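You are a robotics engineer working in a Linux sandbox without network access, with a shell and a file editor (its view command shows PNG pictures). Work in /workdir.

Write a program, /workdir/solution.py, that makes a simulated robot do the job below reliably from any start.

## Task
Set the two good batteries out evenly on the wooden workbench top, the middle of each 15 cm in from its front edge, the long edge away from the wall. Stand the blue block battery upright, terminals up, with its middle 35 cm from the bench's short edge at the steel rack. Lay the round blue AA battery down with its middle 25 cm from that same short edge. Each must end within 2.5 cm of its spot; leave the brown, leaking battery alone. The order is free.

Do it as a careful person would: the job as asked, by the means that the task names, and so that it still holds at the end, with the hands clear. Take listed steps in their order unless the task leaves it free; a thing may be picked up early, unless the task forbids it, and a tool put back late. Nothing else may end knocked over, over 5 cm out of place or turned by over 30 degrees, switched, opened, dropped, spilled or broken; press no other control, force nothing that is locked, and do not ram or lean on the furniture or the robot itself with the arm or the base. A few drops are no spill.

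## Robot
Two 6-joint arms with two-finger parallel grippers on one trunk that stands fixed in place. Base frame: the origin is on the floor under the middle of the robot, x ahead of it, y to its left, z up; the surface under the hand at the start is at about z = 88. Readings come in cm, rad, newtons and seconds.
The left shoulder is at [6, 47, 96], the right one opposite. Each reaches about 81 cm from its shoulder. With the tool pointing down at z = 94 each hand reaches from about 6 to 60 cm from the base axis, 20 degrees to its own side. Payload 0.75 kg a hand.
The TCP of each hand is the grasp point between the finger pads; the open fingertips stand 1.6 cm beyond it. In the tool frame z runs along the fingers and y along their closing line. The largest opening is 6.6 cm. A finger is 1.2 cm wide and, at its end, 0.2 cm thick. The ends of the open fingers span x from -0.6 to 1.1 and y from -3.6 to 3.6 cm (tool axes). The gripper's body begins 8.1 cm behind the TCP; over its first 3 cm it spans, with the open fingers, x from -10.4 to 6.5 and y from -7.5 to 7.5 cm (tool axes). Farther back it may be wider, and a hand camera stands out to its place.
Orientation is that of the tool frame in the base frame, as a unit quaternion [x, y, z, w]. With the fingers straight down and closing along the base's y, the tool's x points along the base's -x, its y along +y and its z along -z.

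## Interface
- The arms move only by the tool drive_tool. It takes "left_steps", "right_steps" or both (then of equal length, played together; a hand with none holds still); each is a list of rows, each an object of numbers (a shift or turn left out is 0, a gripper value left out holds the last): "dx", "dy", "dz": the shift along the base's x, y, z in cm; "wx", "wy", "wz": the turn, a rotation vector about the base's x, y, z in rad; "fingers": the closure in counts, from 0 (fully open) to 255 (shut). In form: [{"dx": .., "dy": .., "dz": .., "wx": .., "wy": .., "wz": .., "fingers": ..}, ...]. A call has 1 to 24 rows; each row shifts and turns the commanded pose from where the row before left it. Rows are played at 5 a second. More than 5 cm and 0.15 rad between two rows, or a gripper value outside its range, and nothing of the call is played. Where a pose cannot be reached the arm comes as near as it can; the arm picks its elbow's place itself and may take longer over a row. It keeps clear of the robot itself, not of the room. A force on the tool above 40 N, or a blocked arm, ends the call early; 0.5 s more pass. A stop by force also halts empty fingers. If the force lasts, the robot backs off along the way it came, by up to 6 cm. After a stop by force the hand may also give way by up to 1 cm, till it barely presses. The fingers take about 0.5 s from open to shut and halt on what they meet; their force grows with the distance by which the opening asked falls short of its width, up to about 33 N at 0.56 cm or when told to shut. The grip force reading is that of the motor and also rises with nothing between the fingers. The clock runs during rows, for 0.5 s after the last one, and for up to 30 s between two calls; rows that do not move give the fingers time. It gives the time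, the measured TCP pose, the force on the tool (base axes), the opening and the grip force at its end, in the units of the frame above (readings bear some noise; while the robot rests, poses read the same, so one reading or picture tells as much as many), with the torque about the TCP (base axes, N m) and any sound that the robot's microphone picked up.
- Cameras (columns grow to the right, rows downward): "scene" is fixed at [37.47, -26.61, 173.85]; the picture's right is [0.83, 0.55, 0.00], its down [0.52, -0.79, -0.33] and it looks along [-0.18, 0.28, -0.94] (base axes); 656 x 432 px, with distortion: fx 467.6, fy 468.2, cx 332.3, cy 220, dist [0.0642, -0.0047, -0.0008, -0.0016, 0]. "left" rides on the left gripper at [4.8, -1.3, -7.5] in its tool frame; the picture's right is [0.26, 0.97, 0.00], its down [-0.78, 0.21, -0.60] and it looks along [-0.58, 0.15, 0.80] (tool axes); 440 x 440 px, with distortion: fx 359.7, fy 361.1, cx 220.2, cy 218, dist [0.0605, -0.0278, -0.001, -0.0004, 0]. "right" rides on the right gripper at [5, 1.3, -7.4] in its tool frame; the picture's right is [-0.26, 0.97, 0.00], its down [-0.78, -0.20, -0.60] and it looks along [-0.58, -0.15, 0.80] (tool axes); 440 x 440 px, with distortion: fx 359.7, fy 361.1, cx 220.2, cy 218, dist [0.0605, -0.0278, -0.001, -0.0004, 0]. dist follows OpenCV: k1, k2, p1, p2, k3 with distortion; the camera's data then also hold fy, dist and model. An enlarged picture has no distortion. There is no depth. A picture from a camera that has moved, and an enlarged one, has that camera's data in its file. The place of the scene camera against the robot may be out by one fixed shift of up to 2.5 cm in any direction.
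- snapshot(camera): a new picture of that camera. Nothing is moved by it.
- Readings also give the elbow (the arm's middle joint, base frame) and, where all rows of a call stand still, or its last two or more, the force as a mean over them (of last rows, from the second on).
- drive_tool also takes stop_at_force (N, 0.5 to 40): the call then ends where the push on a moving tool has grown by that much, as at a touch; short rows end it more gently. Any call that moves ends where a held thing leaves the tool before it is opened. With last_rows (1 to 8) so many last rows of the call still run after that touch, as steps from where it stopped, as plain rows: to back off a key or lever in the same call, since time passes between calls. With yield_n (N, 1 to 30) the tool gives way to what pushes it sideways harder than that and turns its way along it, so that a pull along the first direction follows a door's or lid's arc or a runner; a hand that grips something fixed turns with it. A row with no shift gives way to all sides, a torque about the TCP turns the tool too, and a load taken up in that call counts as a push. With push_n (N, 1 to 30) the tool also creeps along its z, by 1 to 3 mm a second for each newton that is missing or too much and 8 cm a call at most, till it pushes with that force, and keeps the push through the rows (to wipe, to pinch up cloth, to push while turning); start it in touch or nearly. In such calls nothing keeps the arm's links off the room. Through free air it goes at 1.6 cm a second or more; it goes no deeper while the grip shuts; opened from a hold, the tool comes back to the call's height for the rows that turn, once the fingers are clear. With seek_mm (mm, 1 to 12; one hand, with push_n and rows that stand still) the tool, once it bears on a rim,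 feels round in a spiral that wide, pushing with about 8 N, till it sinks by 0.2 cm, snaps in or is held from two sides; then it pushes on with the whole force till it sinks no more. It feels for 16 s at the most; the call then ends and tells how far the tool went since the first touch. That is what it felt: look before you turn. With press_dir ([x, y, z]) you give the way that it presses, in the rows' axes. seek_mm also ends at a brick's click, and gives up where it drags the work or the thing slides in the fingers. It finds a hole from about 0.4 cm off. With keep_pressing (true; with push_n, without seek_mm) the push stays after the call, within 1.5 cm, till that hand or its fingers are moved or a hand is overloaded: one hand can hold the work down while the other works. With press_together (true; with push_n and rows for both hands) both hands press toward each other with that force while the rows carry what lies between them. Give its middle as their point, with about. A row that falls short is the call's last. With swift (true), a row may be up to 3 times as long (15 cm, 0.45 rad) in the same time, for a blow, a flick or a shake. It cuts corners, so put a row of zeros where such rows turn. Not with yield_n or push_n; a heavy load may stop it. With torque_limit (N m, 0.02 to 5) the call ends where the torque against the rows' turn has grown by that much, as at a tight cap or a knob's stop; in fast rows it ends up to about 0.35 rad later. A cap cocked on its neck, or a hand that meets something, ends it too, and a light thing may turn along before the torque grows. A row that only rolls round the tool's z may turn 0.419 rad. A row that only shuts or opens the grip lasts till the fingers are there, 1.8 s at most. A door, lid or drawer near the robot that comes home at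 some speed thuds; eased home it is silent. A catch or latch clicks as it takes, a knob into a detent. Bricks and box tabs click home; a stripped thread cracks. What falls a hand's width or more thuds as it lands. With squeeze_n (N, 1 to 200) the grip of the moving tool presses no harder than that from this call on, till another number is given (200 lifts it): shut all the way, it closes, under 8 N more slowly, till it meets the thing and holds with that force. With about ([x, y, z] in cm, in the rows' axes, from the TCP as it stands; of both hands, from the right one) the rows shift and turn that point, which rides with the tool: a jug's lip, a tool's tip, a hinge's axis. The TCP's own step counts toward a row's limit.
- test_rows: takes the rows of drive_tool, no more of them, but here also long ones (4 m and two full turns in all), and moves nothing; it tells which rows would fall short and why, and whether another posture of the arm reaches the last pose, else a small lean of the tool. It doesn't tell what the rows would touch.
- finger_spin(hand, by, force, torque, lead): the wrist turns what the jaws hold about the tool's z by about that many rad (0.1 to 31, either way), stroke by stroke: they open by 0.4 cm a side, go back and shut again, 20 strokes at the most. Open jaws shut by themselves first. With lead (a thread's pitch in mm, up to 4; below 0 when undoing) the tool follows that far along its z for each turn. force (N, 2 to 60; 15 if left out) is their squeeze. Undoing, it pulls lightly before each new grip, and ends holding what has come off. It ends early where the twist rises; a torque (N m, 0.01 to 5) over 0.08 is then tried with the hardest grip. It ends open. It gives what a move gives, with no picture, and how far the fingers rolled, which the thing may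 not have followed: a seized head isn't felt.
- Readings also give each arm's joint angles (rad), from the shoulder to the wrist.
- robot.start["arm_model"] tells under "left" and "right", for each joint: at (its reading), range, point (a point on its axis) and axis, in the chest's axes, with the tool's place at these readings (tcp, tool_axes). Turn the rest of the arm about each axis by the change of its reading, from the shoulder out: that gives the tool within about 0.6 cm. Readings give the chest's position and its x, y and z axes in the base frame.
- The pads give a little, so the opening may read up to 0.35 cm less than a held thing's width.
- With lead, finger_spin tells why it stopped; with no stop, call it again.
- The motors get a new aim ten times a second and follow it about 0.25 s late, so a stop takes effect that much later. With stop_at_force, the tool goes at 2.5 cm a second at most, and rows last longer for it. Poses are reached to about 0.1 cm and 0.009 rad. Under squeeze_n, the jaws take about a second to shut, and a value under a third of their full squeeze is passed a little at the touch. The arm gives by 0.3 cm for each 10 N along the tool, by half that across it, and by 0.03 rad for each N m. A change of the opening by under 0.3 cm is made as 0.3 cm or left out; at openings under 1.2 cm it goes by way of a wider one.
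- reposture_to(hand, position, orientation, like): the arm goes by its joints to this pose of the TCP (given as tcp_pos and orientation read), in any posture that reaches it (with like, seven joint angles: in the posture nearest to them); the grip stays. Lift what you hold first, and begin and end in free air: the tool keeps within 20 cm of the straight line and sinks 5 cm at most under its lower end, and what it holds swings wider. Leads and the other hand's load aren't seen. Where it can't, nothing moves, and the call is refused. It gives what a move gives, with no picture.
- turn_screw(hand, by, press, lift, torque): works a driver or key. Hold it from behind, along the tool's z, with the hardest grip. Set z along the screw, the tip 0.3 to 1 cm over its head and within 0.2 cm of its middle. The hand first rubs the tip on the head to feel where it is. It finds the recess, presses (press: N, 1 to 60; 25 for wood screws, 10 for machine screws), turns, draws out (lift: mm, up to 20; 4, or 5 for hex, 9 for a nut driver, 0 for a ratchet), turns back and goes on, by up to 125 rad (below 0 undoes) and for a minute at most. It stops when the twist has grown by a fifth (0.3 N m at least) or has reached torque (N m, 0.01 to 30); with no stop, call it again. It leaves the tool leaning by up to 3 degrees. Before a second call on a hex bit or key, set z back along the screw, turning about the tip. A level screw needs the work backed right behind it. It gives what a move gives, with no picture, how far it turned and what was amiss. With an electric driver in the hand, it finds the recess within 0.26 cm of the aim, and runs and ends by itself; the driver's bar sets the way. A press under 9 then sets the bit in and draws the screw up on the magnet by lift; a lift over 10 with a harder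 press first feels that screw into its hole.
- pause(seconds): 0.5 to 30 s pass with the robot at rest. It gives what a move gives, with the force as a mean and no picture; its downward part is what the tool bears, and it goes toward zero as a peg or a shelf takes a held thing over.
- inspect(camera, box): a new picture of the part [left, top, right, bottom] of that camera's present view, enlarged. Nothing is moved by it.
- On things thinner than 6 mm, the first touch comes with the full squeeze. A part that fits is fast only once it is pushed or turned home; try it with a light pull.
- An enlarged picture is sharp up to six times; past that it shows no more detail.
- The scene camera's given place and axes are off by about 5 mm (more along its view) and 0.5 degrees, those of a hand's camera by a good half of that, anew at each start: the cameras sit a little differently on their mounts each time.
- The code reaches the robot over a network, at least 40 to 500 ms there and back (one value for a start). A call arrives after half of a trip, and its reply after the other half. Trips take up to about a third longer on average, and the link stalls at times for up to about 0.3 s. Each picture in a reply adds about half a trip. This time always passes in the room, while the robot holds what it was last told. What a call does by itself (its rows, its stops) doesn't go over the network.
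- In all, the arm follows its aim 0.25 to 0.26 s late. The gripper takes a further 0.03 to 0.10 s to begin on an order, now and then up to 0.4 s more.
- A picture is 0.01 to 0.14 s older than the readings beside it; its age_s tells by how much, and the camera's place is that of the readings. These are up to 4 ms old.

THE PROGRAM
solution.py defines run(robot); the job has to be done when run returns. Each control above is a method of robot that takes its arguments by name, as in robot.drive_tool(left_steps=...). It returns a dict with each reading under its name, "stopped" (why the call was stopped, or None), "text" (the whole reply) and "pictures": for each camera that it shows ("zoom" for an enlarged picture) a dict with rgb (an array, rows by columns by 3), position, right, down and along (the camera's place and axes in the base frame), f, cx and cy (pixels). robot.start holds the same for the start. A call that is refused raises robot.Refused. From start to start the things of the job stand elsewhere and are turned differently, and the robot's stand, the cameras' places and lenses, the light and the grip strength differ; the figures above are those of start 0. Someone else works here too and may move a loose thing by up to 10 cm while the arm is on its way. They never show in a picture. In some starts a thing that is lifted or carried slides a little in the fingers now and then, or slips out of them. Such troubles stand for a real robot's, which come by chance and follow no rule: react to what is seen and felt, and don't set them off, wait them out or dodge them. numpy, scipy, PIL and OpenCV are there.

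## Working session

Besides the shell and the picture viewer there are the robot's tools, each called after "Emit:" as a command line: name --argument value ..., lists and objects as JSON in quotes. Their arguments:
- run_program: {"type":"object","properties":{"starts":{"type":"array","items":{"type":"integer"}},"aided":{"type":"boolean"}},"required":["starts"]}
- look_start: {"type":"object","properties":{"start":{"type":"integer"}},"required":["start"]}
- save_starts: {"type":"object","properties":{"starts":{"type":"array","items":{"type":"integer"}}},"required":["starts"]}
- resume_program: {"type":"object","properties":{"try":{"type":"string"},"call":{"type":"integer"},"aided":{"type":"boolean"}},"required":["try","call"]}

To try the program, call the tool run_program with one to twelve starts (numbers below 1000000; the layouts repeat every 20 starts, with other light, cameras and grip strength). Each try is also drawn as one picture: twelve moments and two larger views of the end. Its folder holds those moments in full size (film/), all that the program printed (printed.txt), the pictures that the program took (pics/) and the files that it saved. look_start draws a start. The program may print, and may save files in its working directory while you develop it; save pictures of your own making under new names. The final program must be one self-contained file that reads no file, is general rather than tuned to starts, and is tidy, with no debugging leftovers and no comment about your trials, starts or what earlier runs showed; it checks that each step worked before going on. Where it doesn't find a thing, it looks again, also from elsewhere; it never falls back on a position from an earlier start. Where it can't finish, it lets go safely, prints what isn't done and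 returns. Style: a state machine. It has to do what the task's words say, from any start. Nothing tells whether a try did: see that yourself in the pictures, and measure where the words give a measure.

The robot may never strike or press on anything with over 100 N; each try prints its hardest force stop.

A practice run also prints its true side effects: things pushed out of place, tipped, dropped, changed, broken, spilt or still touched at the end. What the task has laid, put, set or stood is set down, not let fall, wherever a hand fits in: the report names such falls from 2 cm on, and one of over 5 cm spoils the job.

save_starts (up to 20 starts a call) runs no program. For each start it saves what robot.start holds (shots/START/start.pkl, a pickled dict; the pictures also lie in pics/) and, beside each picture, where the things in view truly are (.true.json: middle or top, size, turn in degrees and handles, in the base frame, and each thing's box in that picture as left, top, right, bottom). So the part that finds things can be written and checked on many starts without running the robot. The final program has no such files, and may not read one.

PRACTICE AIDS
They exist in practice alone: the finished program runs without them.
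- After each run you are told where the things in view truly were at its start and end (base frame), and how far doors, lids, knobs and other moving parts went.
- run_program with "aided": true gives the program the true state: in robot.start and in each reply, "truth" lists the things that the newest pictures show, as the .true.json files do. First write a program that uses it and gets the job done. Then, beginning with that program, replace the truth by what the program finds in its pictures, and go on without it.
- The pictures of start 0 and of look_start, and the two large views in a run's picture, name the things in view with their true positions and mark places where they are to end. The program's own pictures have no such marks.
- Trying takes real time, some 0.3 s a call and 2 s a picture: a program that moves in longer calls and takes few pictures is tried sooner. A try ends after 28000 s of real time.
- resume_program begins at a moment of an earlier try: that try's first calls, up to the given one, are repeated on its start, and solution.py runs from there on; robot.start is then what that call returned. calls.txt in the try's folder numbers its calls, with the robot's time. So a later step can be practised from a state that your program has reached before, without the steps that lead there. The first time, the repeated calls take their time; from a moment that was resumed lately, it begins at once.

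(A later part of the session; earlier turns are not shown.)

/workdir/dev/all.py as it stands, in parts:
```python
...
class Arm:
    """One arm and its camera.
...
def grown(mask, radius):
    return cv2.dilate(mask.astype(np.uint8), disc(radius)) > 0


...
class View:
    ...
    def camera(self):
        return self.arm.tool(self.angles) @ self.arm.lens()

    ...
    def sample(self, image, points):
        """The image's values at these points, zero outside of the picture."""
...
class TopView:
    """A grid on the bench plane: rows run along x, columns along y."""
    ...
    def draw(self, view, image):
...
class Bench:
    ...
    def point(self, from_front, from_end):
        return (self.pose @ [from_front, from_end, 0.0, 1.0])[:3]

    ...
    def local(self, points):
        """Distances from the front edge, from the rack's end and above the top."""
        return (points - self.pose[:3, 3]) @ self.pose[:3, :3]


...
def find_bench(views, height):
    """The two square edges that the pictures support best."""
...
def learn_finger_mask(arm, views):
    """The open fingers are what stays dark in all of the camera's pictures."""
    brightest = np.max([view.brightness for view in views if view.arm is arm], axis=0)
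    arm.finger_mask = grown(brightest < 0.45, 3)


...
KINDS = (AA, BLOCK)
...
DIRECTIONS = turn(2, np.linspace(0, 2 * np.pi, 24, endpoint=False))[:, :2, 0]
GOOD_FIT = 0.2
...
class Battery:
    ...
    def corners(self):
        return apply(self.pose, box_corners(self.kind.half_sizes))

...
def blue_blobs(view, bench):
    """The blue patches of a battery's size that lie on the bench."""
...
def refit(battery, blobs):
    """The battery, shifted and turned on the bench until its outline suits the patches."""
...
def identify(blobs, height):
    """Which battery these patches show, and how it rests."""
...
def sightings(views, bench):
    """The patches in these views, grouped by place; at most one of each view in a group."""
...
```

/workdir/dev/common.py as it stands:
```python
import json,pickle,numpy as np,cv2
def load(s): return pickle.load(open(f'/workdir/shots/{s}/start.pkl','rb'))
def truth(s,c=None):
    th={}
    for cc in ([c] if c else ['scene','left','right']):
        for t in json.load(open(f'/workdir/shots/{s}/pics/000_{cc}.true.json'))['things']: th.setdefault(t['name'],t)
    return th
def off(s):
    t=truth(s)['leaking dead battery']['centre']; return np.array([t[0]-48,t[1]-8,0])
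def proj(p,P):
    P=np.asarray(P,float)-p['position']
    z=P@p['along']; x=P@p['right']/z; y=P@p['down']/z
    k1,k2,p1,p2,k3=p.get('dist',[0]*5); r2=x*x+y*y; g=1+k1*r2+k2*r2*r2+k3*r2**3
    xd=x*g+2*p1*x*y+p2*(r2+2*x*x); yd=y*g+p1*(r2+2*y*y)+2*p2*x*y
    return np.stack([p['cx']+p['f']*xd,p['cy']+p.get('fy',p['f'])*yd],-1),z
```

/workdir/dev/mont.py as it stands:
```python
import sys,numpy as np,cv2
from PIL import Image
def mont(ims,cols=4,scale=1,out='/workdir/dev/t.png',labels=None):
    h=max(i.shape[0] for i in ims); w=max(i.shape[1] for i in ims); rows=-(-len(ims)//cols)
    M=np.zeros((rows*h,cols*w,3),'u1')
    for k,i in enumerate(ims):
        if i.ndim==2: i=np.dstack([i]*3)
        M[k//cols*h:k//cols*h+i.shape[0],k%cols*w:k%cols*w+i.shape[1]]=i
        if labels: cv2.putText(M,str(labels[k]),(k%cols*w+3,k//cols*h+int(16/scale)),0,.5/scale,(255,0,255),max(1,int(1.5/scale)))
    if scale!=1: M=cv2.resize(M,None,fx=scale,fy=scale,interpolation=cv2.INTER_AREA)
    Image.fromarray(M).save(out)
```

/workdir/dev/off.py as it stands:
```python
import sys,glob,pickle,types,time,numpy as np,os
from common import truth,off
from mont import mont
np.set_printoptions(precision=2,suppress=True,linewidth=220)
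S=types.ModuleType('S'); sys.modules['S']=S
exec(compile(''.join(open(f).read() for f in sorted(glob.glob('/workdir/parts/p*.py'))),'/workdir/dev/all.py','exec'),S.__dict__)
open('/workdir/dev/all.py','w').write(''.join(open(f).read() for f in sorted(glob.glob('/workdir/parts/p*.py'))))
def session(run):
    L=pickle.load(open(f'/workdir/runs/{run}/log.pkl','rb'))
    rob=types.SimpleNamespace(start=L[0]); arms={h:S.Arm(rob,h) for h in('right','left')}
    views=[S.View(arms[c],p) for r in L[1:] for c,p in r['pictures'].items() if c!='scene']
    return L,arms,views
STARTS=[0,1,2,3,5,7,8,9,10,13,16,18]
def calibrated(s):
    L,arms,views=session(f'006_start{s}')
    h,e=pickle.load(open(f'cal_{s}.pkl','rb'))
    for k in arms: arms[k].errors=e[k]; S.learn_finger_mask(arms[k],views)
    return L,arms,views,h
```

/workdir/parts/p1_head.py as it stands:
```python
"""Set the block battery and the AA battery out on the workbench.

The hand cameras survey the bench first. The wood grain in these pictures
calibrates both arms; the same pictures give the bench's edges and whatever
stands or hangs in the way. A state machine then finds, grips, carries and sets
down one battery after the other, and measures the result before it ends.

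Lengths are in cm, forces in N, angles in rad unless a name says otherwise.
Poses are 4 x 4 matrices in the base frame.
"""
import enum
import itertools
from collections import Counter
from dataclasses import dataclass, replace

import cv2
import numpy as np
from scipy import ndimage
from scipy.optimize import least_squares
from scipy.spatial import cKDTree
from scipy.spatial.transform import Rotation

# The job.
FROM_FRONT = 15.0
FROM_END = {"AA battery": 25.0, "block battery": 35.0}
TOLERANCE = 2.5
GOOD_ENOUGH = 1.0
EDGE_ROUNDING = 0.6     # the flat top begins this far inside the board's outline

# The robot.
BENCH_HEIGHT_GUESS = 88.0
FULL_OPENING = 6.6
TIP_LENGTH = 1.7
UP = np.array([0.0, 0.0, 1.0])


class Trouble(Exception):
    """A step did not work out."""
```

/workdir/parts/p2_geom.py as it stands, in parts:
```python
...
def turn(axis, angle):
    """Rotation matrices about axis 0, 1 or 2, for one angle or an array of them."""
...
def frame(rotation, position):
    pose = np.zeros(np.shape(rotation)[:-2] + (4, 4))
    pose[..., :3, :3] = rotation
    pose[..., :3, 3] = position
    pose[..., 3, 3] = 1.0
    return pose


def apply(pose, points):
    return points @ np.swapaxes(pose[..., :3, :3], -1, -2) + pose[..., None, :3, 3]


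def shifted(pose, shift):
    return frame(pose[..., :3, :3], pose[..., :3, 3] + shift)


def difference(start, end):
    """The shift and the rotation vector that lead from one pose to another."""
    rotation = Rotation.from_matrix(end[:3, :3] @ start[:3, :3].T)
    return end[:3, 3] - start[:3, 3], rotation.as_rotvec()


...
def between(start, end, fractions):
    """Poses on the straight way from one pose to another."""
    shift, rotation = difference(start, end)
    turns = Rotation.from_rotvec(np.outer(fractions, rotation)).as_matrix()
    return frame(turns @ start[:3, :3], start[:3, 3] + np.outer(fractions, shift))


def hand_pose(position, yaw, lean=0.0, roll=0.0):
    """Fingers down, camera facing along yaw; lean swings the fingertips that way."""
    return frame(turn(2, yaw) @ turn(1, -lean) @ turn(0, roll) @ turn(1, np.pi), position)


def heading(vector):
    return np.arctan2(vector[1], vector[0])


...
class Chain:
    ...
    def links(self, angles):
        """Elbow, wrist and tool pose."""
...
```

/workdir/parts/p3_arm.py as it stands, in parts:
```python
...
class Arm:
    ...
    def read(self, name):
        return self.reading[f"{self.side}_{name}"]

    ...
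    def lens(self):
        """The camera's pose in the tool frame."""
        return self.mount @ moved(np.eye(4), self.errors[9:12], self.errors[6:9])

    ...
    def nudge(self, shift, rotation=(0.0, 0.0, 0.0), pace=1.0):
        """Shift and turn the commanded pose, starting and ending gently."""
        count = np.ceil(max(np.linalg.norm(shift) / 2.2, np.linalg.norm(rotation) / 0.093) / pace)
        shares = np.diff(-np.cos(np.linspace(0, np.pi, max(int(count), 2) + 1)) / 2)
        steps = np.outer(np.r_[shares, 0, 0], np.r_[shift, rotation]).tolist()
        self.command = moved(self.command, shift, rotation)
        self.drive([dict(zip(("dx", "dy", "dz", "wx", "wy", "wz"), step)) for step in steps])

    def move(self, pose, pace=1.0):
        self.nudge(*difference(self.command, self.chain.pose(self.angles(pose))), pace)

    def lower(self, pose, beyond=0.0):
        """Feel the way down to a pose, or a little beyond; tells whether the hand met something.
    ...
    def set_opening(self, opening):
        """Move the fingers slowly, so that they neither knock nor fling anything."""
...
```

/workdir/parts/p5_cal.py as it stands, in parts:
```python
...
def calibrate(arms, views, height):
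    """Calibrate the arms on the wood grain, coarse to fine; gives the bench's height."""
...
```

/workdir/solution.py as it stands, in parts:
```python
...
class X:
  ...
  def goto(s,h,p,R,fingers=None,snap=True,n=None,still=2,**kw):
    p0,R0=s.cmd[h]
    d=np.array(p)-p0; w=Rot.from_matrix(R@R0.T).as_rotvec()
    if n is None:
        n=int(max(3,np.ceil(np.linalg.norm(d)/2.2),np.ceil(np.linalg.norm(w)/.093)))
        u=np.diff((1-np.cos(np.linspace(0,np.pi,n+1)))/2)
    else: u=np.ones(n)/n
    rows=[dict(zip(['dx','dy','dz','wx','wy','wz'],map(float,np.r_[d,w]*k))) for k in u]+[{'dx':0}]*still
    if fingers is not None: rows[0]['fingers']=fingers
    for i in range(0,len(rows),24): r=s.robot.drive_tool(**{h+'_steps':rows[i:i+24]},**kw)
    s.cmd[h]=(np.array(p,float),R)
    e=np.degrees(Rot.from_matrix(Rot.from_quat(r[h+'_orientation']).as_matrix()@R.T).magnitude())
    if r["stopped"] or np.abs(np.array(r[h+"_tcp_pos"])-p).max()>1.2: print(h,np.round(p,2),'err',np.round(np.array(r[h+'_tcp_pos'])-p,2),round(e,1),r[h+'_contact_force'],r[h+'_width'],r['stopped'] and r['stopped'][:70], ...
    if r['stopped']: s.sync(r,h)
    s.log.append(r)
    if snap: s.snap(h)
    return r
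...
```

```bash
cd /workdir; cat > parts/p8_obst.py <<'E'
# ----------------------------------------------------------------- obstacles

def red_things(views, height):
    """Points that fill the bin and the lamp: what looks red from wherever it is seen."""
    grid = np.moveaxis(np.mgrid[15:75, -45:45, 1:50], 0, -1) + height * UP
    red, other = np.zeros((2,) + grid.shape[:3])
    sight, bare = np.zeros(grid.shape), np.zeros(grid.shape[:2], bool)
    for view in views:
        is_red = grown(view.red, 2)
        seen, rays = view.sample(is_red, grid), grid - view.camera()[:3, 3]
        red += seen
        sight += seen[..., None] * rays / np.linalg.norm(rays, axis=-1, keepdims=True)
        other += view.sample(~is_red & ~view.arm.finger_mask & (view.brightness > 0.3), grid)
        bare |= view.sample(view.wood, grid[:, :, 0])
    standing = grown((red[:, :, 0] > 0) & ~bare, 1)[..., None]
    hanging = (grid[..., 2] > height + 22) & (np.linalg.norm(sight, axis=-1) < 0.956 * red)
    solid = (red > 0) & (other <= 0.34 * red) & (standing | hanging)
    labels, _ = ndimage.label(solid)
    solid &= np.bincount(labels.ravel())[labels] > 300
    solid[..., :-2] |= solid[..., 2:].copy()        # undersides are out of sight
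    return grid[solid]


class Clutter:
    """Where low things lie: spots that did not show wood the last times they were seen."""

    def __init__(self, bench):
        self.bench, self.top = bench, TopView(bench.height + 0.6, 0.4)
        self.strikes = np.zeros(self.top.shape, int)

    def add(self, view):
        covered = self.top.draw(view, ~view.wood & view.inside & ~view.arm.finger_mask) > 0.9
        by_battery = grown(self.top.draw(view, view.warmth < -0.09) > 0.5, 4)
        self.strikes[covered & ~by_battery] += 1
        self.strikes[self.top.draw(view, view.wood) > 0.5] = 0

    def points(self):
        labels, _ = ndimage.label(self.strikes >= 2, np.ones((3, 3)))
        things = (labels > 0) & (np.bincount(labels.ravel())[labels] >= 8)
        points = self.top.points(np.argwhere(things))
        points = points[self.bench.local(points)[:, :2].min(1) > 1.5]
        return np.r_[points, points + UP]


# Spheres that enclose a finger (y counts from its pad) and the hand: x, y, z, radius.
FINGER = np.array([[0.2, 0.2, 1.0, 0.7], [0.2, 0.5, -0.4, 1.0], [0, 1.0, -2.4, 1.6], [0, 1.6, -5, 2.5]])
HAND = np.array([[0, -5.5, -9, 2.5], [0, 0, -9, 3.0], [0, 5.5, -9, 2.5], [5, 0, -8.5, 2.7],
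                 [4, 0, -12, 3.0], [-7.5, 0, -13, 3.5], [0, 0, -13, 4.5], [0, 0, -17, 3.8]])
LINK_RADIUS = 4.0


def spheres(arm, poses, opening, load=None):
    """Middles and radii of the fingers, the hand, a load given in tool axes and the forearm."""
    finger = FINGER + [0, opening / 2, 0, 0]
    parts = [finger, finger * [1, -1, 1, 1], HAND]
    if load is not None:
        parts.append(np.c_[load, np.zeros(len(load))])
    parts = np.vstack(parts)
    elbow, wrist, _ = arm.chain.links(arm.angles(poses) + arm.errors[:6])
    forearm = np.linspace(wrist, elbow, 8, axis=-2)
    return (np.concatenate([apply(poses, parts[:, :3]), forearm], -2),
            np.r_[parts[:, 3], [LINK_RADIUS] * 8])


class Space:
    """The room that an arm has among the obstacles."""

    AMPLE = 4.0

    def __init__(self, arm, height, points):
        self.arm, self.height, self.tree = arm, height, cKDTree(points)

    def clearance(self, poses, opening, load=None, tips_on_bench=False):
        """The least gap at each pose; far below zero for a pose that is out of reach."""
        gap = np.full(len(poses), -99.0)
        reachable = self.arm.chain.margin(self.arm.angles(poses)) > 0
        if reachable.any():
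            middles, radii = spheres(self.arm, poses[reachable], opening, load)
            nearest = self.tree.query(middles, distance_upper_bound=radii.max() + self.AMPLE)[0]
            above = middles[..., 2] - self.height
            if tips_on_bench:
                above[:, :2 * len(FINGER)] = np.inf
            gap[reachable] = (np.minimum(nearest, above) - radii).min(-1).clip(max=self.AMPLE)
        return gap

    def travel_clearance(self, poses, opening, load=None):
        """The same on the move, when the hand may sag below its command."""
        sagged = self.clearance(shifted(poses, -SAG * UP), opening, load)
        gap = self.clearance(poses, opening, load)
        return np.where(sagged > -99, np.minimum(gap, sagged), gap)

    def route(self, start, end, home, opening, load=None):
        """The poses to pass on a clear way, the plainest that there is."""
        def raised(pose, level):
            return shifted(pose, max(level - pose[2, 3], 0.0) * UP)

        level = max(start[2, 3], end[2, 3])
        halfway = between(start, end, [0.5])[0]
        aside = turn(2, heading(end[:3, 3] - start[:3, 3]))[:, 1]
        routes = [[]] + [[shifted(halfway, by * aside)] for by in (4, -4, 8, -8)]
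        routes += [[raised(start, level + by), raised(end, level + by)] for by in (0, 1.5, 3.5, 7)]
        for stop in (raised(frame(home[:3, :3], halfway[:3, 3]), level), home):
            routes += [[stop], [raised(start, level + 3), stop, raised(end, level + 3)]]

        at_start, at_end = self.travel_clearance(np.array([start, end]), opening, load)
        wanted, gaps = min(1.8, at_start, at_end) - 0.3, []
        for stops in routes:
            poses = np.concatenate([between(a, b, np.linspace(0, 1, 25)[1:])
                                    for a, b in zip([start] + stops, stops + [end])])
            leaps = np.abs(np.diff(self.arm.angles(poses), axis=0)).max()
            gaps.append(self.travel_clearance(poses, opening, load).min() if leaps < 1 else -99.0)
            if gaps[-1] >= max(wanted, -1.0):
                return stops + [end]
        if max(gaps) < min(0.0, max(at_start, -2.0) - 0.3):
            raise Trouble(f"the {self.arm.side} arm has no clear way")
        return routes[int(np.argmax(gaps))] + [end]


E
cat > parts/p9_plan.py <<'E'
# ------------------------------------------------------------------ planning

LEANS = np.radians([0, 12, -12, 24, -24, 35, -35, 45, -45, 55, -55])
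YAWS = np.radians(np.arange(-180, 180, 15))
FINGER_GAP = 1.3        # between each pad and the battery on the way down and up
HOVER = 3.0             # of the fingertips over the battery
CARRY = 3.3             # of the battery over the bench


@dataclass(frozen=True, eq=False)
class Transfer:
    """One way to grip a battery and to set it down elsewhere."""

    arm: Arm
    battery: Battery
    width: float
    grip: np.ndarray
    release: np.ndarray
    cost: float

    @property
    def opening(self):
        return self.width + 2 * FINGER_GAP

    @property
    def held(self):
        """The battery's pose in the tool frame."""
        return np.linalg.inv(self.grip) @ self.battery.pose

    @property
    def result(self):
        return Battery(self.battery.kind, self.release @ self.held)


def grip_pose(battery, yaw, lean):
    """The pads on the battery's middle, as far as the bench lets the fingertips go."""
    pose = hand_pose(battery.middle, yaw, lean)
    room = (battery.half_height - 0.25 - 0.7 * abs(np.sin(lean))) / np.cos(lean)
    return shifted(pose, -max(TIP_LENGTH - room, 0.2) * pose[:3, 2])


def over(pose, battery):
    """The pose raised until the fingertips are clear of the battery."""
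    top = battery.middle[2] + battery.half_height
    return shifted(pose, np.multiply.outer(top + HOVER + TIP_LENGTH - pose[..., 2, 3], UP))


def effort(space, poses, battery, opening):
    """What speaks against coming down to these poses; infinite where it cannot be done."""
    high = over(poses, battery)
    gap = np.min([space.clearance(poses, opening, tips_on_bench=True),
                  space.clearance(shifted(poses, CARRY * UP), opening),
                  space.clearance(high, FULL_OPENING)], axis=0)
    angles = space.arm.angles(poses)
    margin = np.minimum(space.arm.chain.margin(angles), space.arm.chain.margin(space.arm.angles(high)))
    lean = np.arccos(np.clip(-poses[:, 2, 2], -1, 1))
    cost = (3.0 * lean + 1.5 * (2.5 - gap).clip(0) ** 2 + 10 * (0.3 - margin).clip(0)
            + 0.3 * np.abs(angles[:, 5]) + 3.0 * (0.8 - angles[:, 2]).clip(0))
    return np.where((gap > 0.3) & (margin > 0.05), cost, np.inf)


def transfers(space, battery, spot, wanted):
    """The ways for one arm to bring a battery to a spot so that wanted(battery) holds there."""
    found = []
    for axis, side, lean in itertools.product({0, 1} - {battery.rest_axis}, (1, -1), LEANS):
        width = 2 * battery.kind.half_sizes[axis]
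        opening = width + 2 * FINGER_GAP
        yaw = heading(battery.pose[:3, axis]) + side * np.pi / 2
        grip = grip_pose(battery, yaw, lean)
        grip_cost = effort(space, grip[None], battery, opening)[0] + 0.6 * width
        if np.isinf(grip_cost):
            continue
        held = np.linalg.inv(grip) @ battery.pose
        for pitch in (0.0, np.pi / 2, -np.pi / 2):
            releases = hand_pose(np.zeros(3), YAWS, lean + pitch)
            result = Battery(battery.kind, releases[0] @ held)
            if abs(lean + pitch) > LEANS.max() + 0.01 or not wanted(result):
                continue
            middle = spot + result.half_height * UP
            releases = shifted(releases, middle - (releases @ held)[:, :3, 3])
            result = Battery(battery.kind, releases[0] @ held)
            twist = np.abs(space.arm.angles(releases)[:, 5] - space.arm.angles(grip)[5])
            costs = grip_cost + effort(space, releases, result, opening) + 0.5 * twist
            found += [Transfer(space.arm, battery, width, grip, release, cost)
                      for release, cost in zip(releases, costs) if np.isfinite(cost)]
    return found


def viewpoints(space, target, distance):
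    """Clear poses from which the hand camera looks at a point, the handiest first."""
    arm = space.arm
    turns = np.concatenate([hand_pose(np.zeros(3), YAWS, lean)
                            for lean in np.radians([0, -15, 15, 30])])
    cameras = turns @ arm.lens()
    poses = shifted(turns, target - distance * cameras[:, :3, 2] - cameras[:, :3, 3])
    gap = space.travel_clearance(poses, FULL_OPENING)
    angles = arm.angles(poses)
    cost = (np.linalg.norm(angles - arm.angles(arm.pose()), axis=1) + 0.5 * np.abs(angles[:, 5])
            + 2.0 * np.arccos(np.clip(-poses[:, 2, 2], -1, 1)) + (space.AMPLE - gap))
    return [poses[k] for k in np.argsort(cost) if gap[k] > 2.0 and arm.chain.margin(angles[k]) > 0.1]


def bearing_between(pose, other):
    """The angle between the directions that the camera faces at two hand poses."""
    return abs(np.angle(np.exp(1j * (heading(pose[:3, 1]) - heading(other[:3, 1])))))


E
cat > parts/pa_job.py <<'E'
# ------------------------------------------------------------------- the job

def stations(*entries):
    return [hand_pose(entry[:3], *np.radians(entry[3:])) for entry in entries]


# Hand poses close to the robot: x, y, z, then yaw, lean and roll in degrees.
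REST = dict(zip(("right", "left"), stations((21, -22, 106, 30, 5, 0), (21, 22, 106, -40, 5, 0))))
SURVEY = {
    "right": stations((20, -26, 108, 0, 0, 0), (20, -22, 124, 10, 45, 0), (21, -24, 100, 10, 20, 0),
                      (25, -22, 104, -40, -12, 0), (30, -17, 106, -90, -15, 0),
                      (31, -6, 102, -90, 10, 0), (27, -8, 102, 0, 0, 0), (26, -6, 104, 50, 5, 0),
                      (26, -14, 100, 15, 15, 20)),
    "left": stations((22, 28, 108, 0, 0, 0), (30, 16, 104, 45, -5, 0), (28, 20, 100, 0, 20, -15),
                     (30, 12, 102, -35, 0, 0), (32, 8, 100, -50, 25, 15), (33, 18, 106, -90, -10, 0),
                     (40, 22, 122, -80, 45, 0), (24, 16, 124, -50, 45, 0)),
}
MOST_TROUBLES = 8
MOST_TRANSFERS = 8


class State(enum.Enum):
    SURVEY = enum.auto()
    CHECK = enum.auto()
    FIND = enum.auto()
    PLAN = enum.auto()
    APPROACH = enum.auto()
    GRIP = enum.auto()
    CARRY = enum.auto()
    SET_DOWN = enum.auto()
    RECOVER = enum.auto()
    END = enum.auto()


class Job:
    """The state machine: each state's method does one step, checks it and names the next."""

    def __init__(self, robot):
        self.arms = [Arm(robot, side) for side in ("right", "left")]
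        self.views = []                 # of the survey
        self.bench = self.clutter = self.red_points = None
        self.last_seen = {}             # kind: Battery
        self.settled = set()            # kinds seen in place since a hand last touched anything
        self.troubles, self.transfer_counts = Counter(), Counter()
        self.kind = self.transfer = None
        self.busy_arm = None            # the arm that is away from its rest

    def run(self):
        state = State.SURVEY
        while state is not State.END:
            try:
                DEBUG("STATE", state.name, self.kind and self.kind.name)
                state = getattr(self, state.name.lower())()
            except Trouble as trouble:
                print(f"{state.name.lower()}: {trouble}")
                self.troubles[self.kind] += 1
                state = State.RECOVER if self.troubles[self.kind] < 2 * MOST_TROUBLES else State.END
        undone = [kind.name for kind in KINDS if kind not in self.settled]
        print("Not done: " + ", ".join(undone) if undone else "Both batteries are in place.")

    # ---- states

    def survey(self):
        """Look the bench over; calibrate the arms, find the edges and the obstacles."""
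        for arm in self.arms:
            arm.set_opening(FULL_OPENING)
            arm.nudge(np.array([min(20.0 - arm.pose()[0, 3], 0.0), 0.0, 0.0]))
            arm.move(SURVEY[arm.side][0])
        self.views = []
        for arm in self.arms:
            for pose in SURVEY[arm.side] + [REST[arm.side]]:
                arm.move(pose)
                self.views.append(arm.look())
            learn_finger_mask(arm, self.views)
        bench = find_bench(self.views, calibrate(self.arms, self.views, BENCH_HEIGHT_GUESS))
        self.bench, self.clutter = bench, Clutter(bench)
        self.red_points = red_things(self.views, bench.height)
        for view in self.views:
            self.clutter.add(view)
        self.recognise(self.views)
        DEBUG("bench", bench.pose[:3, 3], np.degrees(heading(bench.pose[:3, 0])))
        return State.CHECK

    def check(self):
        """With both hands at rest, see which battery is not yet in place."""
        self.rest()
        seen = self.recognise([self.look(arm) for arm in self.arms])
        for kind, battery in seen.items():
            if self.in_place(battery):
                self.settled.add(kind)
            elif not self.in_place(battery, TOLERANCE - 0.7):
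                self.settled.discard(kind)
        for kind in KINDS:
            if (kind not in self.settled and self.troubles[kind] < MOST_TROUBLES
                    and self.transfer_counts[kind] <= MOST_TRANSFERS):
                self.kind = kind
                return State.FIND
        return State.END

    def find(self):
        """Measure the battery from close by; search the bench if it is not where it was."""
        for place in self.places_to_search():
            battery = self.examine(place)
            if battery is None:
                continue
            if not self.in_place(battery):
                return State.PLAN
            self.settled.add(self.kind)
            return State.CHECK
        self.troubles[self.kind] += MOST_TROUBLES // 2
        raise Trouble(f"the {self.kind.name} is nowhere to be seen")

    def plan(self):
        battery = self.last_seen[self.kind]
        spaces = [self.space(arm, without=self.kind, at_rest=True) for arm in self.arms]
        self.transfer = self.direct_transfer(spaces, battery) or self.relay_transfer(spaces, battery)
        if self.transfer is None:
            raise Trouble(f"no hand can bring the {self.kind.name} to its spot")
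        DEBUG("plan", self.transfer.arm.side, self.transfer.width, round(self.transfer.cost, 2), [(p[:3, 3].round(1), round(np.degrees(heading(p[:3, 1])) - 90), round(np.degrees(np.arcsin(p[2, 0])))) for p in (self.transfer.grip, self.transfer.release)])
        return State.APPROACH

    def approach(self):
        """Hover over the battery and make sure that it is still there."""
        transfer = self.transfer
        battery, arm = transfer.battery, transfer.arm
        self.travel(arm, over(transfer.grip, battery))
        blobs = [blob for blob in blue_blobs(self.look(arm), self.bench)
                 if battery.distance(blob.place) < 3.0]
        seen = min((refit(battery, [blob]) for blob in blobs),
                   key=lambda fit: fit.misfit, default=None)
        shift, rotation = difference(battery.pose, seen.pose) if seen else (np.inf, np.inf)
        DEBUG("hover", seen and round(seen.misfit, 2), np.round(shift, 2), np.degrees(rotation).round(1))
        if np.linalg.norm(shift) > 0.8 or np.linalg.norm(rotation) > 0.3 or seen.misfit > GOOD_FIT:
            raise Trouble(f"the {self.kind.name} is not where it was")
        seen = replace(seen, pose=shifted(battery.pose, shift))
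        self.transfer = replace(transfer, battery=seen, grip=shifted(transfer.grip, shift))
        return State.GRIP

    def grip(self):
        transfer, arm = self.transfer, self.transfer.arm
        self.settled.clear()
        self.transfer_counts[self.kind] += 1
        arm.set_opening(transfer.opening)
        if arm.lower(transfer.grip) and arm.pose()[2, 3] > transfer.grip[2, 3] + 0.6:
            raise Trouble("the fingers met something on the way down")
        arm.look()
        arm.set_opening(0.0)
        arm.look()
        self.check_hold()
        self.transfer = replace(transfer, grip=arm.pose())
        DEBUG("grip err", np.round(difference(arm.pose(), transfer.grip), 2).ravel(), arm.read("width"), arm.read("contact_force"))
        arm.move(shifted(transfer.grip, CARRY * UP), pace=0.4)
        self.check_hold()
        arm.look()
        return State.CARRY

    def carry(self):
        transfer, arm = self.transfer, self.transfer.arm
        load = Battery(self.kind, transfer.held).corners()
        self.travel(arm, shifted(transfer.release, CARRY * UP), load)
        self.check_hold()
        arm.look()
        return State.SET_DOWN

    def set_down(self):
        transfer, arm = self.transfer, self.transfer.arm
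        touched = arm.lower(transfer.release, beyond=1.0)
        self.check_hold()
        DEBUG("set err", touched, np.round(difference(arm.pose(), transfer.release), 2).ravel())
        arm.look()
        self.last_seen[self.kind] = transfer.result
        self.let_go(arm)
        return State.CHECK

    def recover(self):
        """Get the hand free, setting down whatever it holds, and look anew."""
        if self.bench is None:
            return State.SURVEY if self.troubles[None] < 3 else State.END
        arm = self.busy_arm
        if arm and arm.read("width") < FULL_OPENING - 0.3:
            if arm.read("width") > 0.8 and arm.read("gripper_force") > 5.0:
                down = self.transfer.release[2, 3] - arm.pose()[2, 3]
                arm.lower(shifted(arm.pose(), down * UP), beyond=1.0)
            self.let_go(arm)
        return State.FIND if self.kind and self.troubles[self.kind] < MOST_TROUBLES else State.CHECK

    # ---- seeing

    def look(self, arm):
        view = arm.look()
        self.clutter.add(view)
        return view

    def recognise(self, views):
        """The batteries that at least two of these views show alike."""
        groups = [blobs[:4] for blobs in sightings(views, self.bench) if len(blobs) >= 2]
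        batteries = [identify(blobs, self.bench.height) for blobs in groups]
        DEBUG("  seen", [(b.kind.name[:2], b.rest_axis, round(b.misfit, 2), self.bench.local(b.middle)[:2].round(2)) for b in batteries])
        seen = {battery.kind: battery for battery in sorted(batteries, key=lambda b: -b.misfit)
                if battery.misfit < GOOD_FIT}
        self.last_seen.update(seen)
        return seen

    def in_place(self, battery, limit=None):
        if limit is None:
            limit = GOOD_ENOUGH if self.transfer_counts[battery.kind] < 3 else TOLERANCE - 0.7
        return battery.right_way_up and battery.distance(self.bench.spot(battery.kind)) < limit

    def places_to_search(self):
        """Where the battery was last, then all over the bench's front, the nearest first."""
        places = [self.bench.point(from_front, from_end)
                  for from_front in (8, 26) for from_end in range(8, 80, 16)]
        if self.kind not in self.last_seen:
            return places
        last = self.last_seen[self.kind].middle
        return [last] + sorted(places, key=lambda place: np.linalg.norm(place - last))

    def examine(self, place):
        """Look at a place from several sides, following up any blue patch near it."""
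        target = np.r_[place[:2], self.bench.height + 1.5]
        known = [battery for kind, battery in self.last_seen.items() if kind is not self.kind]
        views, poses = [], []
        for _ in range(4):
            arm, pose = self.next_viewpoint(target, poses)
            if arm is None:
                break
            self.travel(arm, pose)
            poses.append(pose)
            views.append(self.look(arm))
            for recent in (views[-2:], views[-3:]):
                if len(recent) >= 2 and self.kind in self.recognise(recent):
                    return self.last_seen[self.kind]
            leads = [blob.place for blob in blue_blobs(views[-1], self.bench)
                     if all(battery.distance(blob.place) > 2.0 for battery in known)]
            if leads:
                target = min(leads, key=lambda lead: np.linalg.norm(lead - target))
            elif len(views) >= 2:
                break
        return None

    def next_viewpoint(self, target, earlier):
        """An arm and its pose to see the target from another side than before."""
        arms = sorted(self.arms, key=lambda arm: np.linalg.norm(arm.chain.shoulder - target))
        for apart, arm, distance in itertools.product((0.9, 0.5), arms, (22.0, 28.0, 36.0)):
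            for pose in viewpoints(self.space(arm, at_rest=True), target, distance):
                if all(bearing_between(pose, other) > apart for other in earlier[-2:]):
                    return arm, pose
        return None, None

    # ---- choosing a way

    def space(self, arm, without=None, at_rest=False):
        """The obstacles for an arm; the other arm counts where it is, or at its rest."""
        clutter = self.clutter.points()
        points = [self.red_points]
        for kind, battery in self.last_seen.items():
            inside = np.abs(apply(np.linalg.inv(battery.pose), clutter)) < kind.half_sizes + 0.9
            clutter = clutter[~inside.all(1)]
            if kind is not without:
                points.append(np.linspace(battery.corners()[::2], battery.corners()[1::2], 5).reshape(-1, 3))
        other = self.arms[arm is self.arms[0]]
        middles, radii = spheres(other, REST[other.side], FULL_OPENING)
        points += [middles + step * radii[:, None] for step in np.r_[np.eye(3), -np.eye(3)]]
        return Space(arm, self.bench.height, np.vstack(points + [clutter]))

    def direct_transfer(self, spaces, battery):
        """The best way to the battery's spot, or right beside it if something is in the way."""
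        spot = self.bench.spot(self.kind)
        for shifts in (np.zeros((1, 2)), 0.9 * DIRECTIONS[::4]):
            found = [transfer for space in spaces for shift in shifts for transfer in transfers(
                space, battery, spot + [*shift, 0], lambda result: result.right_way_up)]
            if found:
                return min(found, key=lambda transfer: transfer.cost)
        return None

    def relay_transfer(self, spaces, battery):
        """A way to put the battery where a second grip can finish the job."""
        return None

    # ---- moving

    def travel(self, arm, pose, load=None):
        if self.busy_arm not in (None, arm):
            self.rest()
        self.busy_arm = arm
        space = self.space(arm, without=None if load is None else self.kind)
        stops = space.route(arm.pose(), pose, REST[arm.side], arm.read("width"), load)
        if len(stops) > 1:
            DEBUG("  via", [stop[:3, 3].round(1) for stop in stops])
        for stop in stops:
            arm.move(stop, pace=1.0 if load is None else 0.6)

    def rest(self):
        if self.busy_arm:
            self.travel(self.busy_arm, REST[self.busy_arm.side])
            self.busy_arm = None

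    def check_hold(self):
        if abs(self.transfer.arm.read("width") - self.transfer.width + 0.15) > 0.45:
            raise Trouble(f"the hand does not hold the {self.kind.name}")

    def let_go(self, arm):
        """Open a little first, so that nothing rolls away, then more, and rise."""
        arm.set_opening(min(arm.read("width") + 0.7, FULL_OPENING))
        arm.set_opening(max(arm.read("width"), self.transfer.opening))
        tallest = 2 * self.kind.half_sizes[2 if self.kind.stands else 0]
        level = self.bench.height + tallest + HOVER + TIP_LENGTH + 1.0
        arm.nudge(max(level - arm.pose()[2, 3], 0.0) * UP, pace=0.6)
        arm.set_opening(FULL_OPENING)


def run(robot):
    Job(robot).run()
E
python - <<'E'
s=open('/workdir/parts/p1_head.py').read()
s=s.replace("TIP_LENGTH = 1.7\n","TIP_LENGTH = 1.7\nSAG = 1.2               # how far joint friction may leave a moving hand under its command\n")
open('/workdir/parts/p1_head.py','w').write(s)
E
cat > dev/devtail.py <<'E'


import pickle as _pk, traceback as _tb, time as _time
_LOG=[]; _TXT=open('dbg.txt','w')
np.set_printoptions(precision=2,suppress=True,linewidth=220,legacy='1.25')
def DEBUG(*a): print(*a,file=_TXT,flush=True)
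class _Rob:
    def __init__(s,r): s.r=r; s.start=r.start; s.Refused=r.Refused; _LOG.append(('start',{},r.start))
    def __getattr__(s,n):
        def f(**k):
            out=getattr(s.r,n)(**k); _LOG.append((n,k,out))
            if n=='snapshot': DEBUG('  pic',len(_LOG)-1,k['camera'])
            elif out.get('stopped'): DEBUG('  STOP',len(_LOG)-1,out['time_s'],out['stopped'])
            return out
        return f
_run=run
def run(robot):
    import builtins
    globals()['print']=lambda *a,**k:(builtins.print(*a,**k),k or builtins.print('PRINT',*a,file=_TXT))
    job=Job(_Rob(robot))
    try: job.run()
    except Exception: print(_tb.format_exc())
    _pk.dump(dict(log=_LOG,errors=[a.errors for a in job.arms],masks=[a.finger_mask for a in job.arms],bench=job.bench and job.bench.pose),open('log.pkl','wb'))
E
cat > dev/build.sh <<'E'
cd /workdir; cat parts/p*.py dev/devtail.py > solution.py
E
sh dev/build.sh; python -c "import ast;ast.parse(open('/workdir/solution.py').read())"; python -c "import numpy;print(numpy.__version__)"; rm -f dbg.txt
cd dev; cat > t7.py <<'E'
from off import *
S.DEBUG=print
for s in STARTS:
    L,arms,views,h=calibrated(s); t=time.time()
    job=S.Job(types.SimpleNamespace(start=L[0])); job.arms=[arms['right'],arms['left']]
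    job.bench=b=S.find_bench(views,h); job.clutter=S.Clutter(b); job.red_points=S.red_things(views,h)
    for v in views: job.clutter.add(v)
    job.recognise(views)
    for k in S.KINDS:
        job.kind=k; t=time.time(); job.plan(); T=job.transfer; t1=time.time()
        arm,p=job.next_viewpoint(T.battery.middle,[]); arm2,p2=job.next_viewpoint(T.battery.middle,[p])
        sp=job.space(T.arm,without=k); R=S.REST[T.arm.side]
        r=[len(job.space(T.arm).route(a,b_,R,6.6)) for a,b_ in((R,p),(p,p2),(p2,S.over(T.grip,T.battery)),(S.over(T.release,T.result),R))]
        c=sp.route(S.shifted(T.grip,S.CARRY*S.UP),S.shifted(T.release,S.CARRY*S.UP),R,T.width,S.Battery(k,T.held).corners())
        print('    ',arm.side,p[:3,3],p2[:3,3],r,[x[:3,3] for x in c[:-1]],'%.1f %.1f'%(t1-t,time.time()-t1))
E
python t7.py
```

```text
2.3.5
  seen [('bl', 2, 0.06, array([18.49, 44.54])), ('AA', 0, 0.03, array([8.11, 4.73]))]
plan right 1.44 1.53 [(array([ 30.1, -29.8,  90. ]), -30, 0), (array([36.9, -9.5, 90. ]), -15, 0)]
     right [ 21.62 -30.05  98.81] [ 25.63 -22.59  98.81] [1, 1, 1, 1] [] 0.1 0.0
plan left 1.76 2.59 [(array([40.3, 10.1, 90.6]), -68, -12), (array([36.9,  0.5, 90.6]), -75, -12)]
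     left [ 32.92   5.88 100.57] [ 33.03  14.41 100.57] [1, 1, 1, 1] [] 0.1 0.0
  seen [('AA', 0, 0.02, array([ 9.81, 11.48])), ('bl', 2, 0.05, array([17.29, 59.1 ]))]
plan right 1.44 1.59 [(array([ 37.3, -22.5,  90. ]), -28, 0), (array([42.3, -8.9, 90. ]), -15, 0)]
     right [ 29.17 -22.22  99.21] [ 33.52 -15.33  99.21] [1, 1, 1, 1] [] 0.1 0.0
plan left 1.76 4.05 [(array([44.2, 25.2, 90.7]), -72, -12), (array([42.2,  1.1, 90.7]), -60, -12)]
     left [ 37.08  29.66 100.93] [ 44.5   33.56 100.93] [1, 1, 1, 1] [] 0.1 0.0
  seen [('bl', 2, 0.05, array([ 7.54, 50.75])), ('AA', 0, 0.03, array([ 6.93, 13.94]))]
plan right 1.44 1.61 [(array([ 29.1, -25.3,  89.9]), -29, 0), (array([ 37.2, -14.2,  89.9]), -15, 0)]
     right [ 20.92 -25.39  99.02] [ 24.91 -18.21  99.02] [1, 1, 1, 1] [] 0.1 0.0
plan left 1.76 4.22 [(array([29.7, 11.6, 90.6]), -92, -24), (array([37.2, -4.1, 90.6]), -90, -24)]
     left [ 21.48  11.32 100.56] [ 25.41  18.59 100.56] [1, 1, 1, 1] [] 0.1 0.0
  seen [('bl', 2, 0.05, array([14.76, 54.5 ])), ('AA', 0, 0.02, array([9.29, 7.13]))]
plan right 1.44 1.58 [(array([ 31.3, -27.2,  89.9]), -30, 0), (array([36.9, -9.3, 89.9]), -15, 0)]
     right [ 23.42 -29.14  98.93] [ 25.7  -21.35  98.93] [1, 1, 1, 1] [] 0.1 0.0
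plan left 2.6 3.03 [(array([36.4, 20.2, 90.6]), -29, -12), (array([36.8,  0.7, 90.6]), -45, -12)]
     left [ 28.44  17.95 100.59] [ 30.49  25.96 100.59] [1, 1, 1, 1] [] 0.1 0.0
  seen [('bl', 2, 0.03, array([18.49, 49.94])), ('AA', 0, 0.02, array([12.12,  9.58]))]
plan right 1.44 1.57 [(array([ 33.4, -25.1,  90.2]), -30, 0), (array([36.5, -9.7, 90.2]), -15, 0)]
     right [ 24.98 -23.11  99.54] [ 30.88 -16.8   99.54] [1, 1, 1, 1] [] 0.1 0.0
plan left 1.76 2.46 [(array([40.3, 15.2, 90.8]), -31, -12), (array([36.6,  0.4, 90.8]), -45, -12)]
     left [ 32.46  13.31 100.95] [ 34.73  21.04 100.95] [1, 1, 1, 1] [] 0.1 0.0
  seen [('bl', 2, 0.04, array([23.19, 52.63])), ('AA', 0, 0.03, array([10.32,  6.65]))]
plan right 1.44 1.42 [(array([ 37.3, -32.4,  89.8]), -29, 0), (array([ 41.9, -14.1,  89.8]), 0, 0)]
     right [ 29.39 -30.53  98.67] [ 35.02 -24.63  98.67] [1, 1, 1, 1] [] 0.1 0.0
plan left 1.76 4.12 [(array([50. , 13.6, 90.5]), -26, -24), (array([41.9, -4. , 90.5]), -45, -24)]
     left [ 43.    17.54 100.4 ] [ 43.08   9.43 100.4 ] [1, 1, 1, 1] [] 0.1 0.0
  seen [('AA', 0, 0.04, array([1.7 , 6.82])), ('bl', 2, 0.06, array([ 7.59, 48.07]))]
plan right 1.44 3.19 [(array([ 29., -23.,  90.]), -30, -12), (array([42.5, -5.1, 90. ]), -15, -12)]
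     right [ 20.96 -23.15  98.97] [ 25.1  -15.98  98.97] [1, 1, 1, 1] [] 0.1 0.0
plan left 1.76 2.47 [(array([35.7, 18. , 90.5]), -34, -12), (array([43. ,  4.9, 90.5]), -45, -12)]
     left [ 28.45  15.86 100.09] [ 30.25  23.28 100.09] [1, 1, 1, 1] [] 0.1 0.0
  seen [('AA', 0, 0.05, array([7.01, 9.37])), ('bl', 2, 0.04, array([20.25, 49.58]))]
plan right 1.44 1.73 [(array([ 29.5, -20. ,  89.9]), -30, 0), (array([37.4, -4.3, 89.9]), -15, 0)]
     right [ 21.53 -19.85  98.92] [ 25.63 -13.    98.92] [1, 1, 1, 1] [] 0.1 0.0
plan left 1.76 1.59 [(array([42.5, 20.3, 90.5]), -89, 0), (array([37.4,  5.7, 90.5]), -105, 0)]
     left [ 34.61  18.43 100.28] [ 40.2   12.48 100.28] [1, 1, 1, 1] [] 0.1 0.0
  seen [('AA', 0, 0.02, array([ 2.58, 25.01])), ('bl', 2, 0.03, array([15.63, 53.49]))]
plan right 1.44 1.75 [(array([24.9, -9.3, 89.9]), -210, 0), (array([37.3, -9.3, 89.9]), -225, 0)]
     right [ 17.3  -11.32  98.52] [19.38 -3.73 98.52] [1, 1, 2, 1] [] 0.1 0.0
plan left 1.76 2.89 [(array([37.8, 19.2, 90.5]), 2, -12), (array([37.3,  0.7, 90.5]), -15, -12)]
     left [ 29.93  17.13 100.34] [ 32.12  25.04 100.34] [1, 1, 1, 1] [] 0.1 0.0
  seen [('AA', 0, 0.06, array([ 3.36, 18.2 ])), ('bl', 2, 0.09, array([ 0.78, 53.8 ]))]
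plan right 1.44 1.83 [(array([ 25.7, -15.8,  89.7]), -210, 0), (array([37.3, -8.9, 89.7]), -225, 0)]
     right [ 17.91 -18.32  99.02] [ 19.66 -10.3   99.02] [1, 1, 1, 1] [] 0.1 0.0
plan left 1.76 2.63 [(array([22.8, 19.8, 90.4]), -77, -12), (array([37.2,  1.1, 90.4]), -75, -12)]
     left [ 15.04  21.75 100.11] [ 17.16  14.05 100.11] [1, 1, 1, 1] [] 0.1 0.0
  seen [('bl', 2, 0.05, array([13.55, 55.89])), ('AA', 0, 0.06, array([ 5.66, 11.18]))]
plan right 1.44 1.74 [(array([ 27.2, -23.1,  90.1]), -31, 0), (array([36.7, -9.4, 90.1]), -30, 0)]
     right [ 19.84 -25.43  98.99] [ 21.47 -17.92  98.99] [1, 1, 1, 1] [] 0.1 0.0
plan left 1.76 2.72 [(array([35.6, 21.6, 90.8]), -69, -12), (array([36.8,  0.7, 90.8]), -90, -12)]
     left [ 27.93  19.41 100.32] [ 29.95  27.14 100.32] [1, 1, 1, 1] [] 0.1 0.0
  seen [('AA', 0, 0.01, array([ 2.29, 18.05])), ('bl', 2, 0.05, array([20.21, 60.38]))]
plan right 1.44 1.7 [(array([ 28.9, -21.6,  90. ]), -30, 0), (array([ 41.7, -14.7,  90. ]), -30, 0)]
     right [ 22.01 -25.6   98.61] [ 21.98 -17.6   98.61] [1, 1, 1, 1] [] 0.1 0.0
plan left 2.6 5.6 [(array([47.1, 20.7, 90.6]), -57, -24), (array([41.7, -4.7, 90.6]), -60, -24)]
     left [ 40.24  24.75 100.46] [ 47.29  28.68 100.46] [1, 1, 1, 1] [] 0.1 0.0
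```

Emit:
run_program --starts '[0,7,13]'

```text
start 0: the program ran to its end; ended at 201 s after 116 calls; force stops 0; side effects: none; picture: runs/007_start0/film.png
truly, at the start (base frame, cm): block battery middle [40.7, 10.2, 90.4], turned 112.0 degrees; workbench top top [52.6, 45.0, 88.0], turned -90.0 degrees; aa battery middle [30.3, -29.5, 88.7], turned -30.0 degrees; leaking dead battery middle [48.0, 8.0, 88.7], turned -90.0 degrees; desk lamp middle [58.7, -21.0, 110.8], turned -110.0 degrees; insulating tape middle [35.6, 31.0, 88.9], turned -90.0 degrees; desk lamp switch middle [63.8, -27.9, 90.2], slid to -0.0 (shut 0.0, open 0.2)
truly, at the end (base frame, cm): block battery middle [37.4, 0.6, 90.4], turned 105.0 degrees; workbench top top [52.6, 45.0, 88.0], turned -90.0 degrees; aa battery middle [37.2, -9.2, 88.7], turned -15.0 degrees; insulating tape middle [35.6, 31.0, 88.9], turned -90.0 degrees; leaking dead battery middle [48.0, 8.0, 88.7], turned -90.0 degrees; kitchen scale tare button middle [31.0, 51.5, 89.9], slid to -0.0 (shut 0.0, open 0.2); right workbench drawer middle [40.3, 9.6, 75.8], slid to 0.0 (shut 0.0, open 38.5); desk lamp middle [58.7, -21.0, 110.8], turned -110.0 degrees; kitchen scale middle [39.6, 57.0, 88.9], turned -90.0 degrees
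truly, parts that move: desk lamp switch slides from 0 (shut) to 2 (open) mm: -0 at the start, -0 to -0 on the way, -0 at the end; kitchen scale tare button slides from 0 (shut) to 2 (open) mm: -0 at the start, -0 to -0 on the way, -0 at the end; right workbench drawer slides from 0 (shut) to 385 (open) mm: 0 at the start, 0 to 0 on the way, 0 at the end
Both batteries are in place.

start 7: the program ran to its end; ended at 266 s after 149 calls; force stops 0; side effects: none; picture: runs/007_start7/film.png
truly, at the start (base frame, cm): block battery middle [50.4, 13.5, 90.4], turned -29.0 degrees; aa battery middle [37.6, -32.5, 88.7], turned -30.0 degrees; kitchen scale middle [44.6, 52.0, 88.9], turned -90.0 degrees; sponge middle [37.6, 82.0, 89.6]; leaking dead battery middle [53.0, 3.0, 88.7], turned -90.0 degrees; desk lamp middle [63.7, -26.0, 110.8], turned -110.0 degrees; insulating tape middle [40.6, 26.0, 88.9], turned -90.0 degrees
truly, at the end (base frame, cm): block battery middle [42.3, -4.2, 90.4], turned 179.0 degrees; aa battery middle [42.5, -14.3, 88.7], turned -15.0 degrees; insulating tape middle [40.6, 26.0, 88.9], turned -90.0 degrees; leaking dead battery middle [53.0, 3.0, 88.7], turned -90.0 degrees; right workbench drawer middle [45.3, 4.6, 75.8], slid to 0.0 (shut 0.0, open 38.5)
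truly, parts that move: right workbench drawer slides from 0 (shut) to 385 (open) mm: 0 at the start, 0 to 0 on the way, 0 at the end; desk lamp switch slides from 0 (shut) to 2 (open) mm: -0 at the start, -0 to -0 on the way, -0 at the end; kitchen scale tare button slides from 0 (shut) to 2 (open) mm: -0 at the start, -0 to -0 on the way, -0 at the end
Both batteries are in place.

start 13: the program ran to its end; ended at 186 s after 124 calls; force stops 0; side effects: none; picture: runs/007_start13/film.png
truly, at the start (base frame, cm): block battery middle [23.0, 19.5, 90.4], turned 105.0 degrees; workbench top top [52.6, 45.0, 88.0], turned -90.0 degrees; aa battery middle [25.6, -16.1, 88.7], turned -30.0 degrees; insulating tape middle [35.6, 31.0, 88.9], turned -90.0 degrees; leaking dead battery middle [48.0, 8.0, 88.7], turned -90.0 degrees; desk lamp middle [58.7, -21.0, 110.8], turned -110.0 degrees; desk lamp switch middle [63.8, -27.9, 90.2], slid to -0.0 (shut 0.0, open 0.2)
truly, at the end (base frame, cm): block battery middle [37.2, 0.9, 90.4], turned 105.0 degrees; workbench top top [52.6, 45.0, 88.0], turned -90.0 degrees; aa battery middle [37.6, -9.0, 88.7], turned -30.0 degrees; insulating tape middle [35.6, 31.0, 88.9], turned -90.0 degrees; leaking dead battery middle [48.0, 8.0, 88.7], turned -90.0 degrees; kitchen scale tare button middle [31.0, 51.5, 89.9], slid to -0.0 (shut 0.0, open 0.2); right workbench drawer middle [40.3, 9.6, 75.8], slid to 0.0 (shut 0.0, open 38.5); desk lamp middle [58.7, -21.0, 110.8], turned -110.0 degrees; kitchen scale middle [39.6, 57.0, 88.9], turned -90.0 degrees
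truly, parts that move: desk lamp switch slides from 0 (shut) to 2 (open) mm: -0 at the start, -0 to -0 on the way, -0 at the end; kitchen scale tare button slides from 0 (shut) to 2 (open) mm: -0 at the start, -0 to -0 on the way, -0 at the end; radio tuning knob turns from 0 (shut) to 270 (open) degrees: 0 at the start, 0 to 0 on the way, 0 at the end; right workbench drawer slides from 0 (shut) to 385 (open) mm: 0 at the start, 0 to 0 on the way, 0 at the end
approach: the AA battery is not where it was
Both batteries are in place.
```

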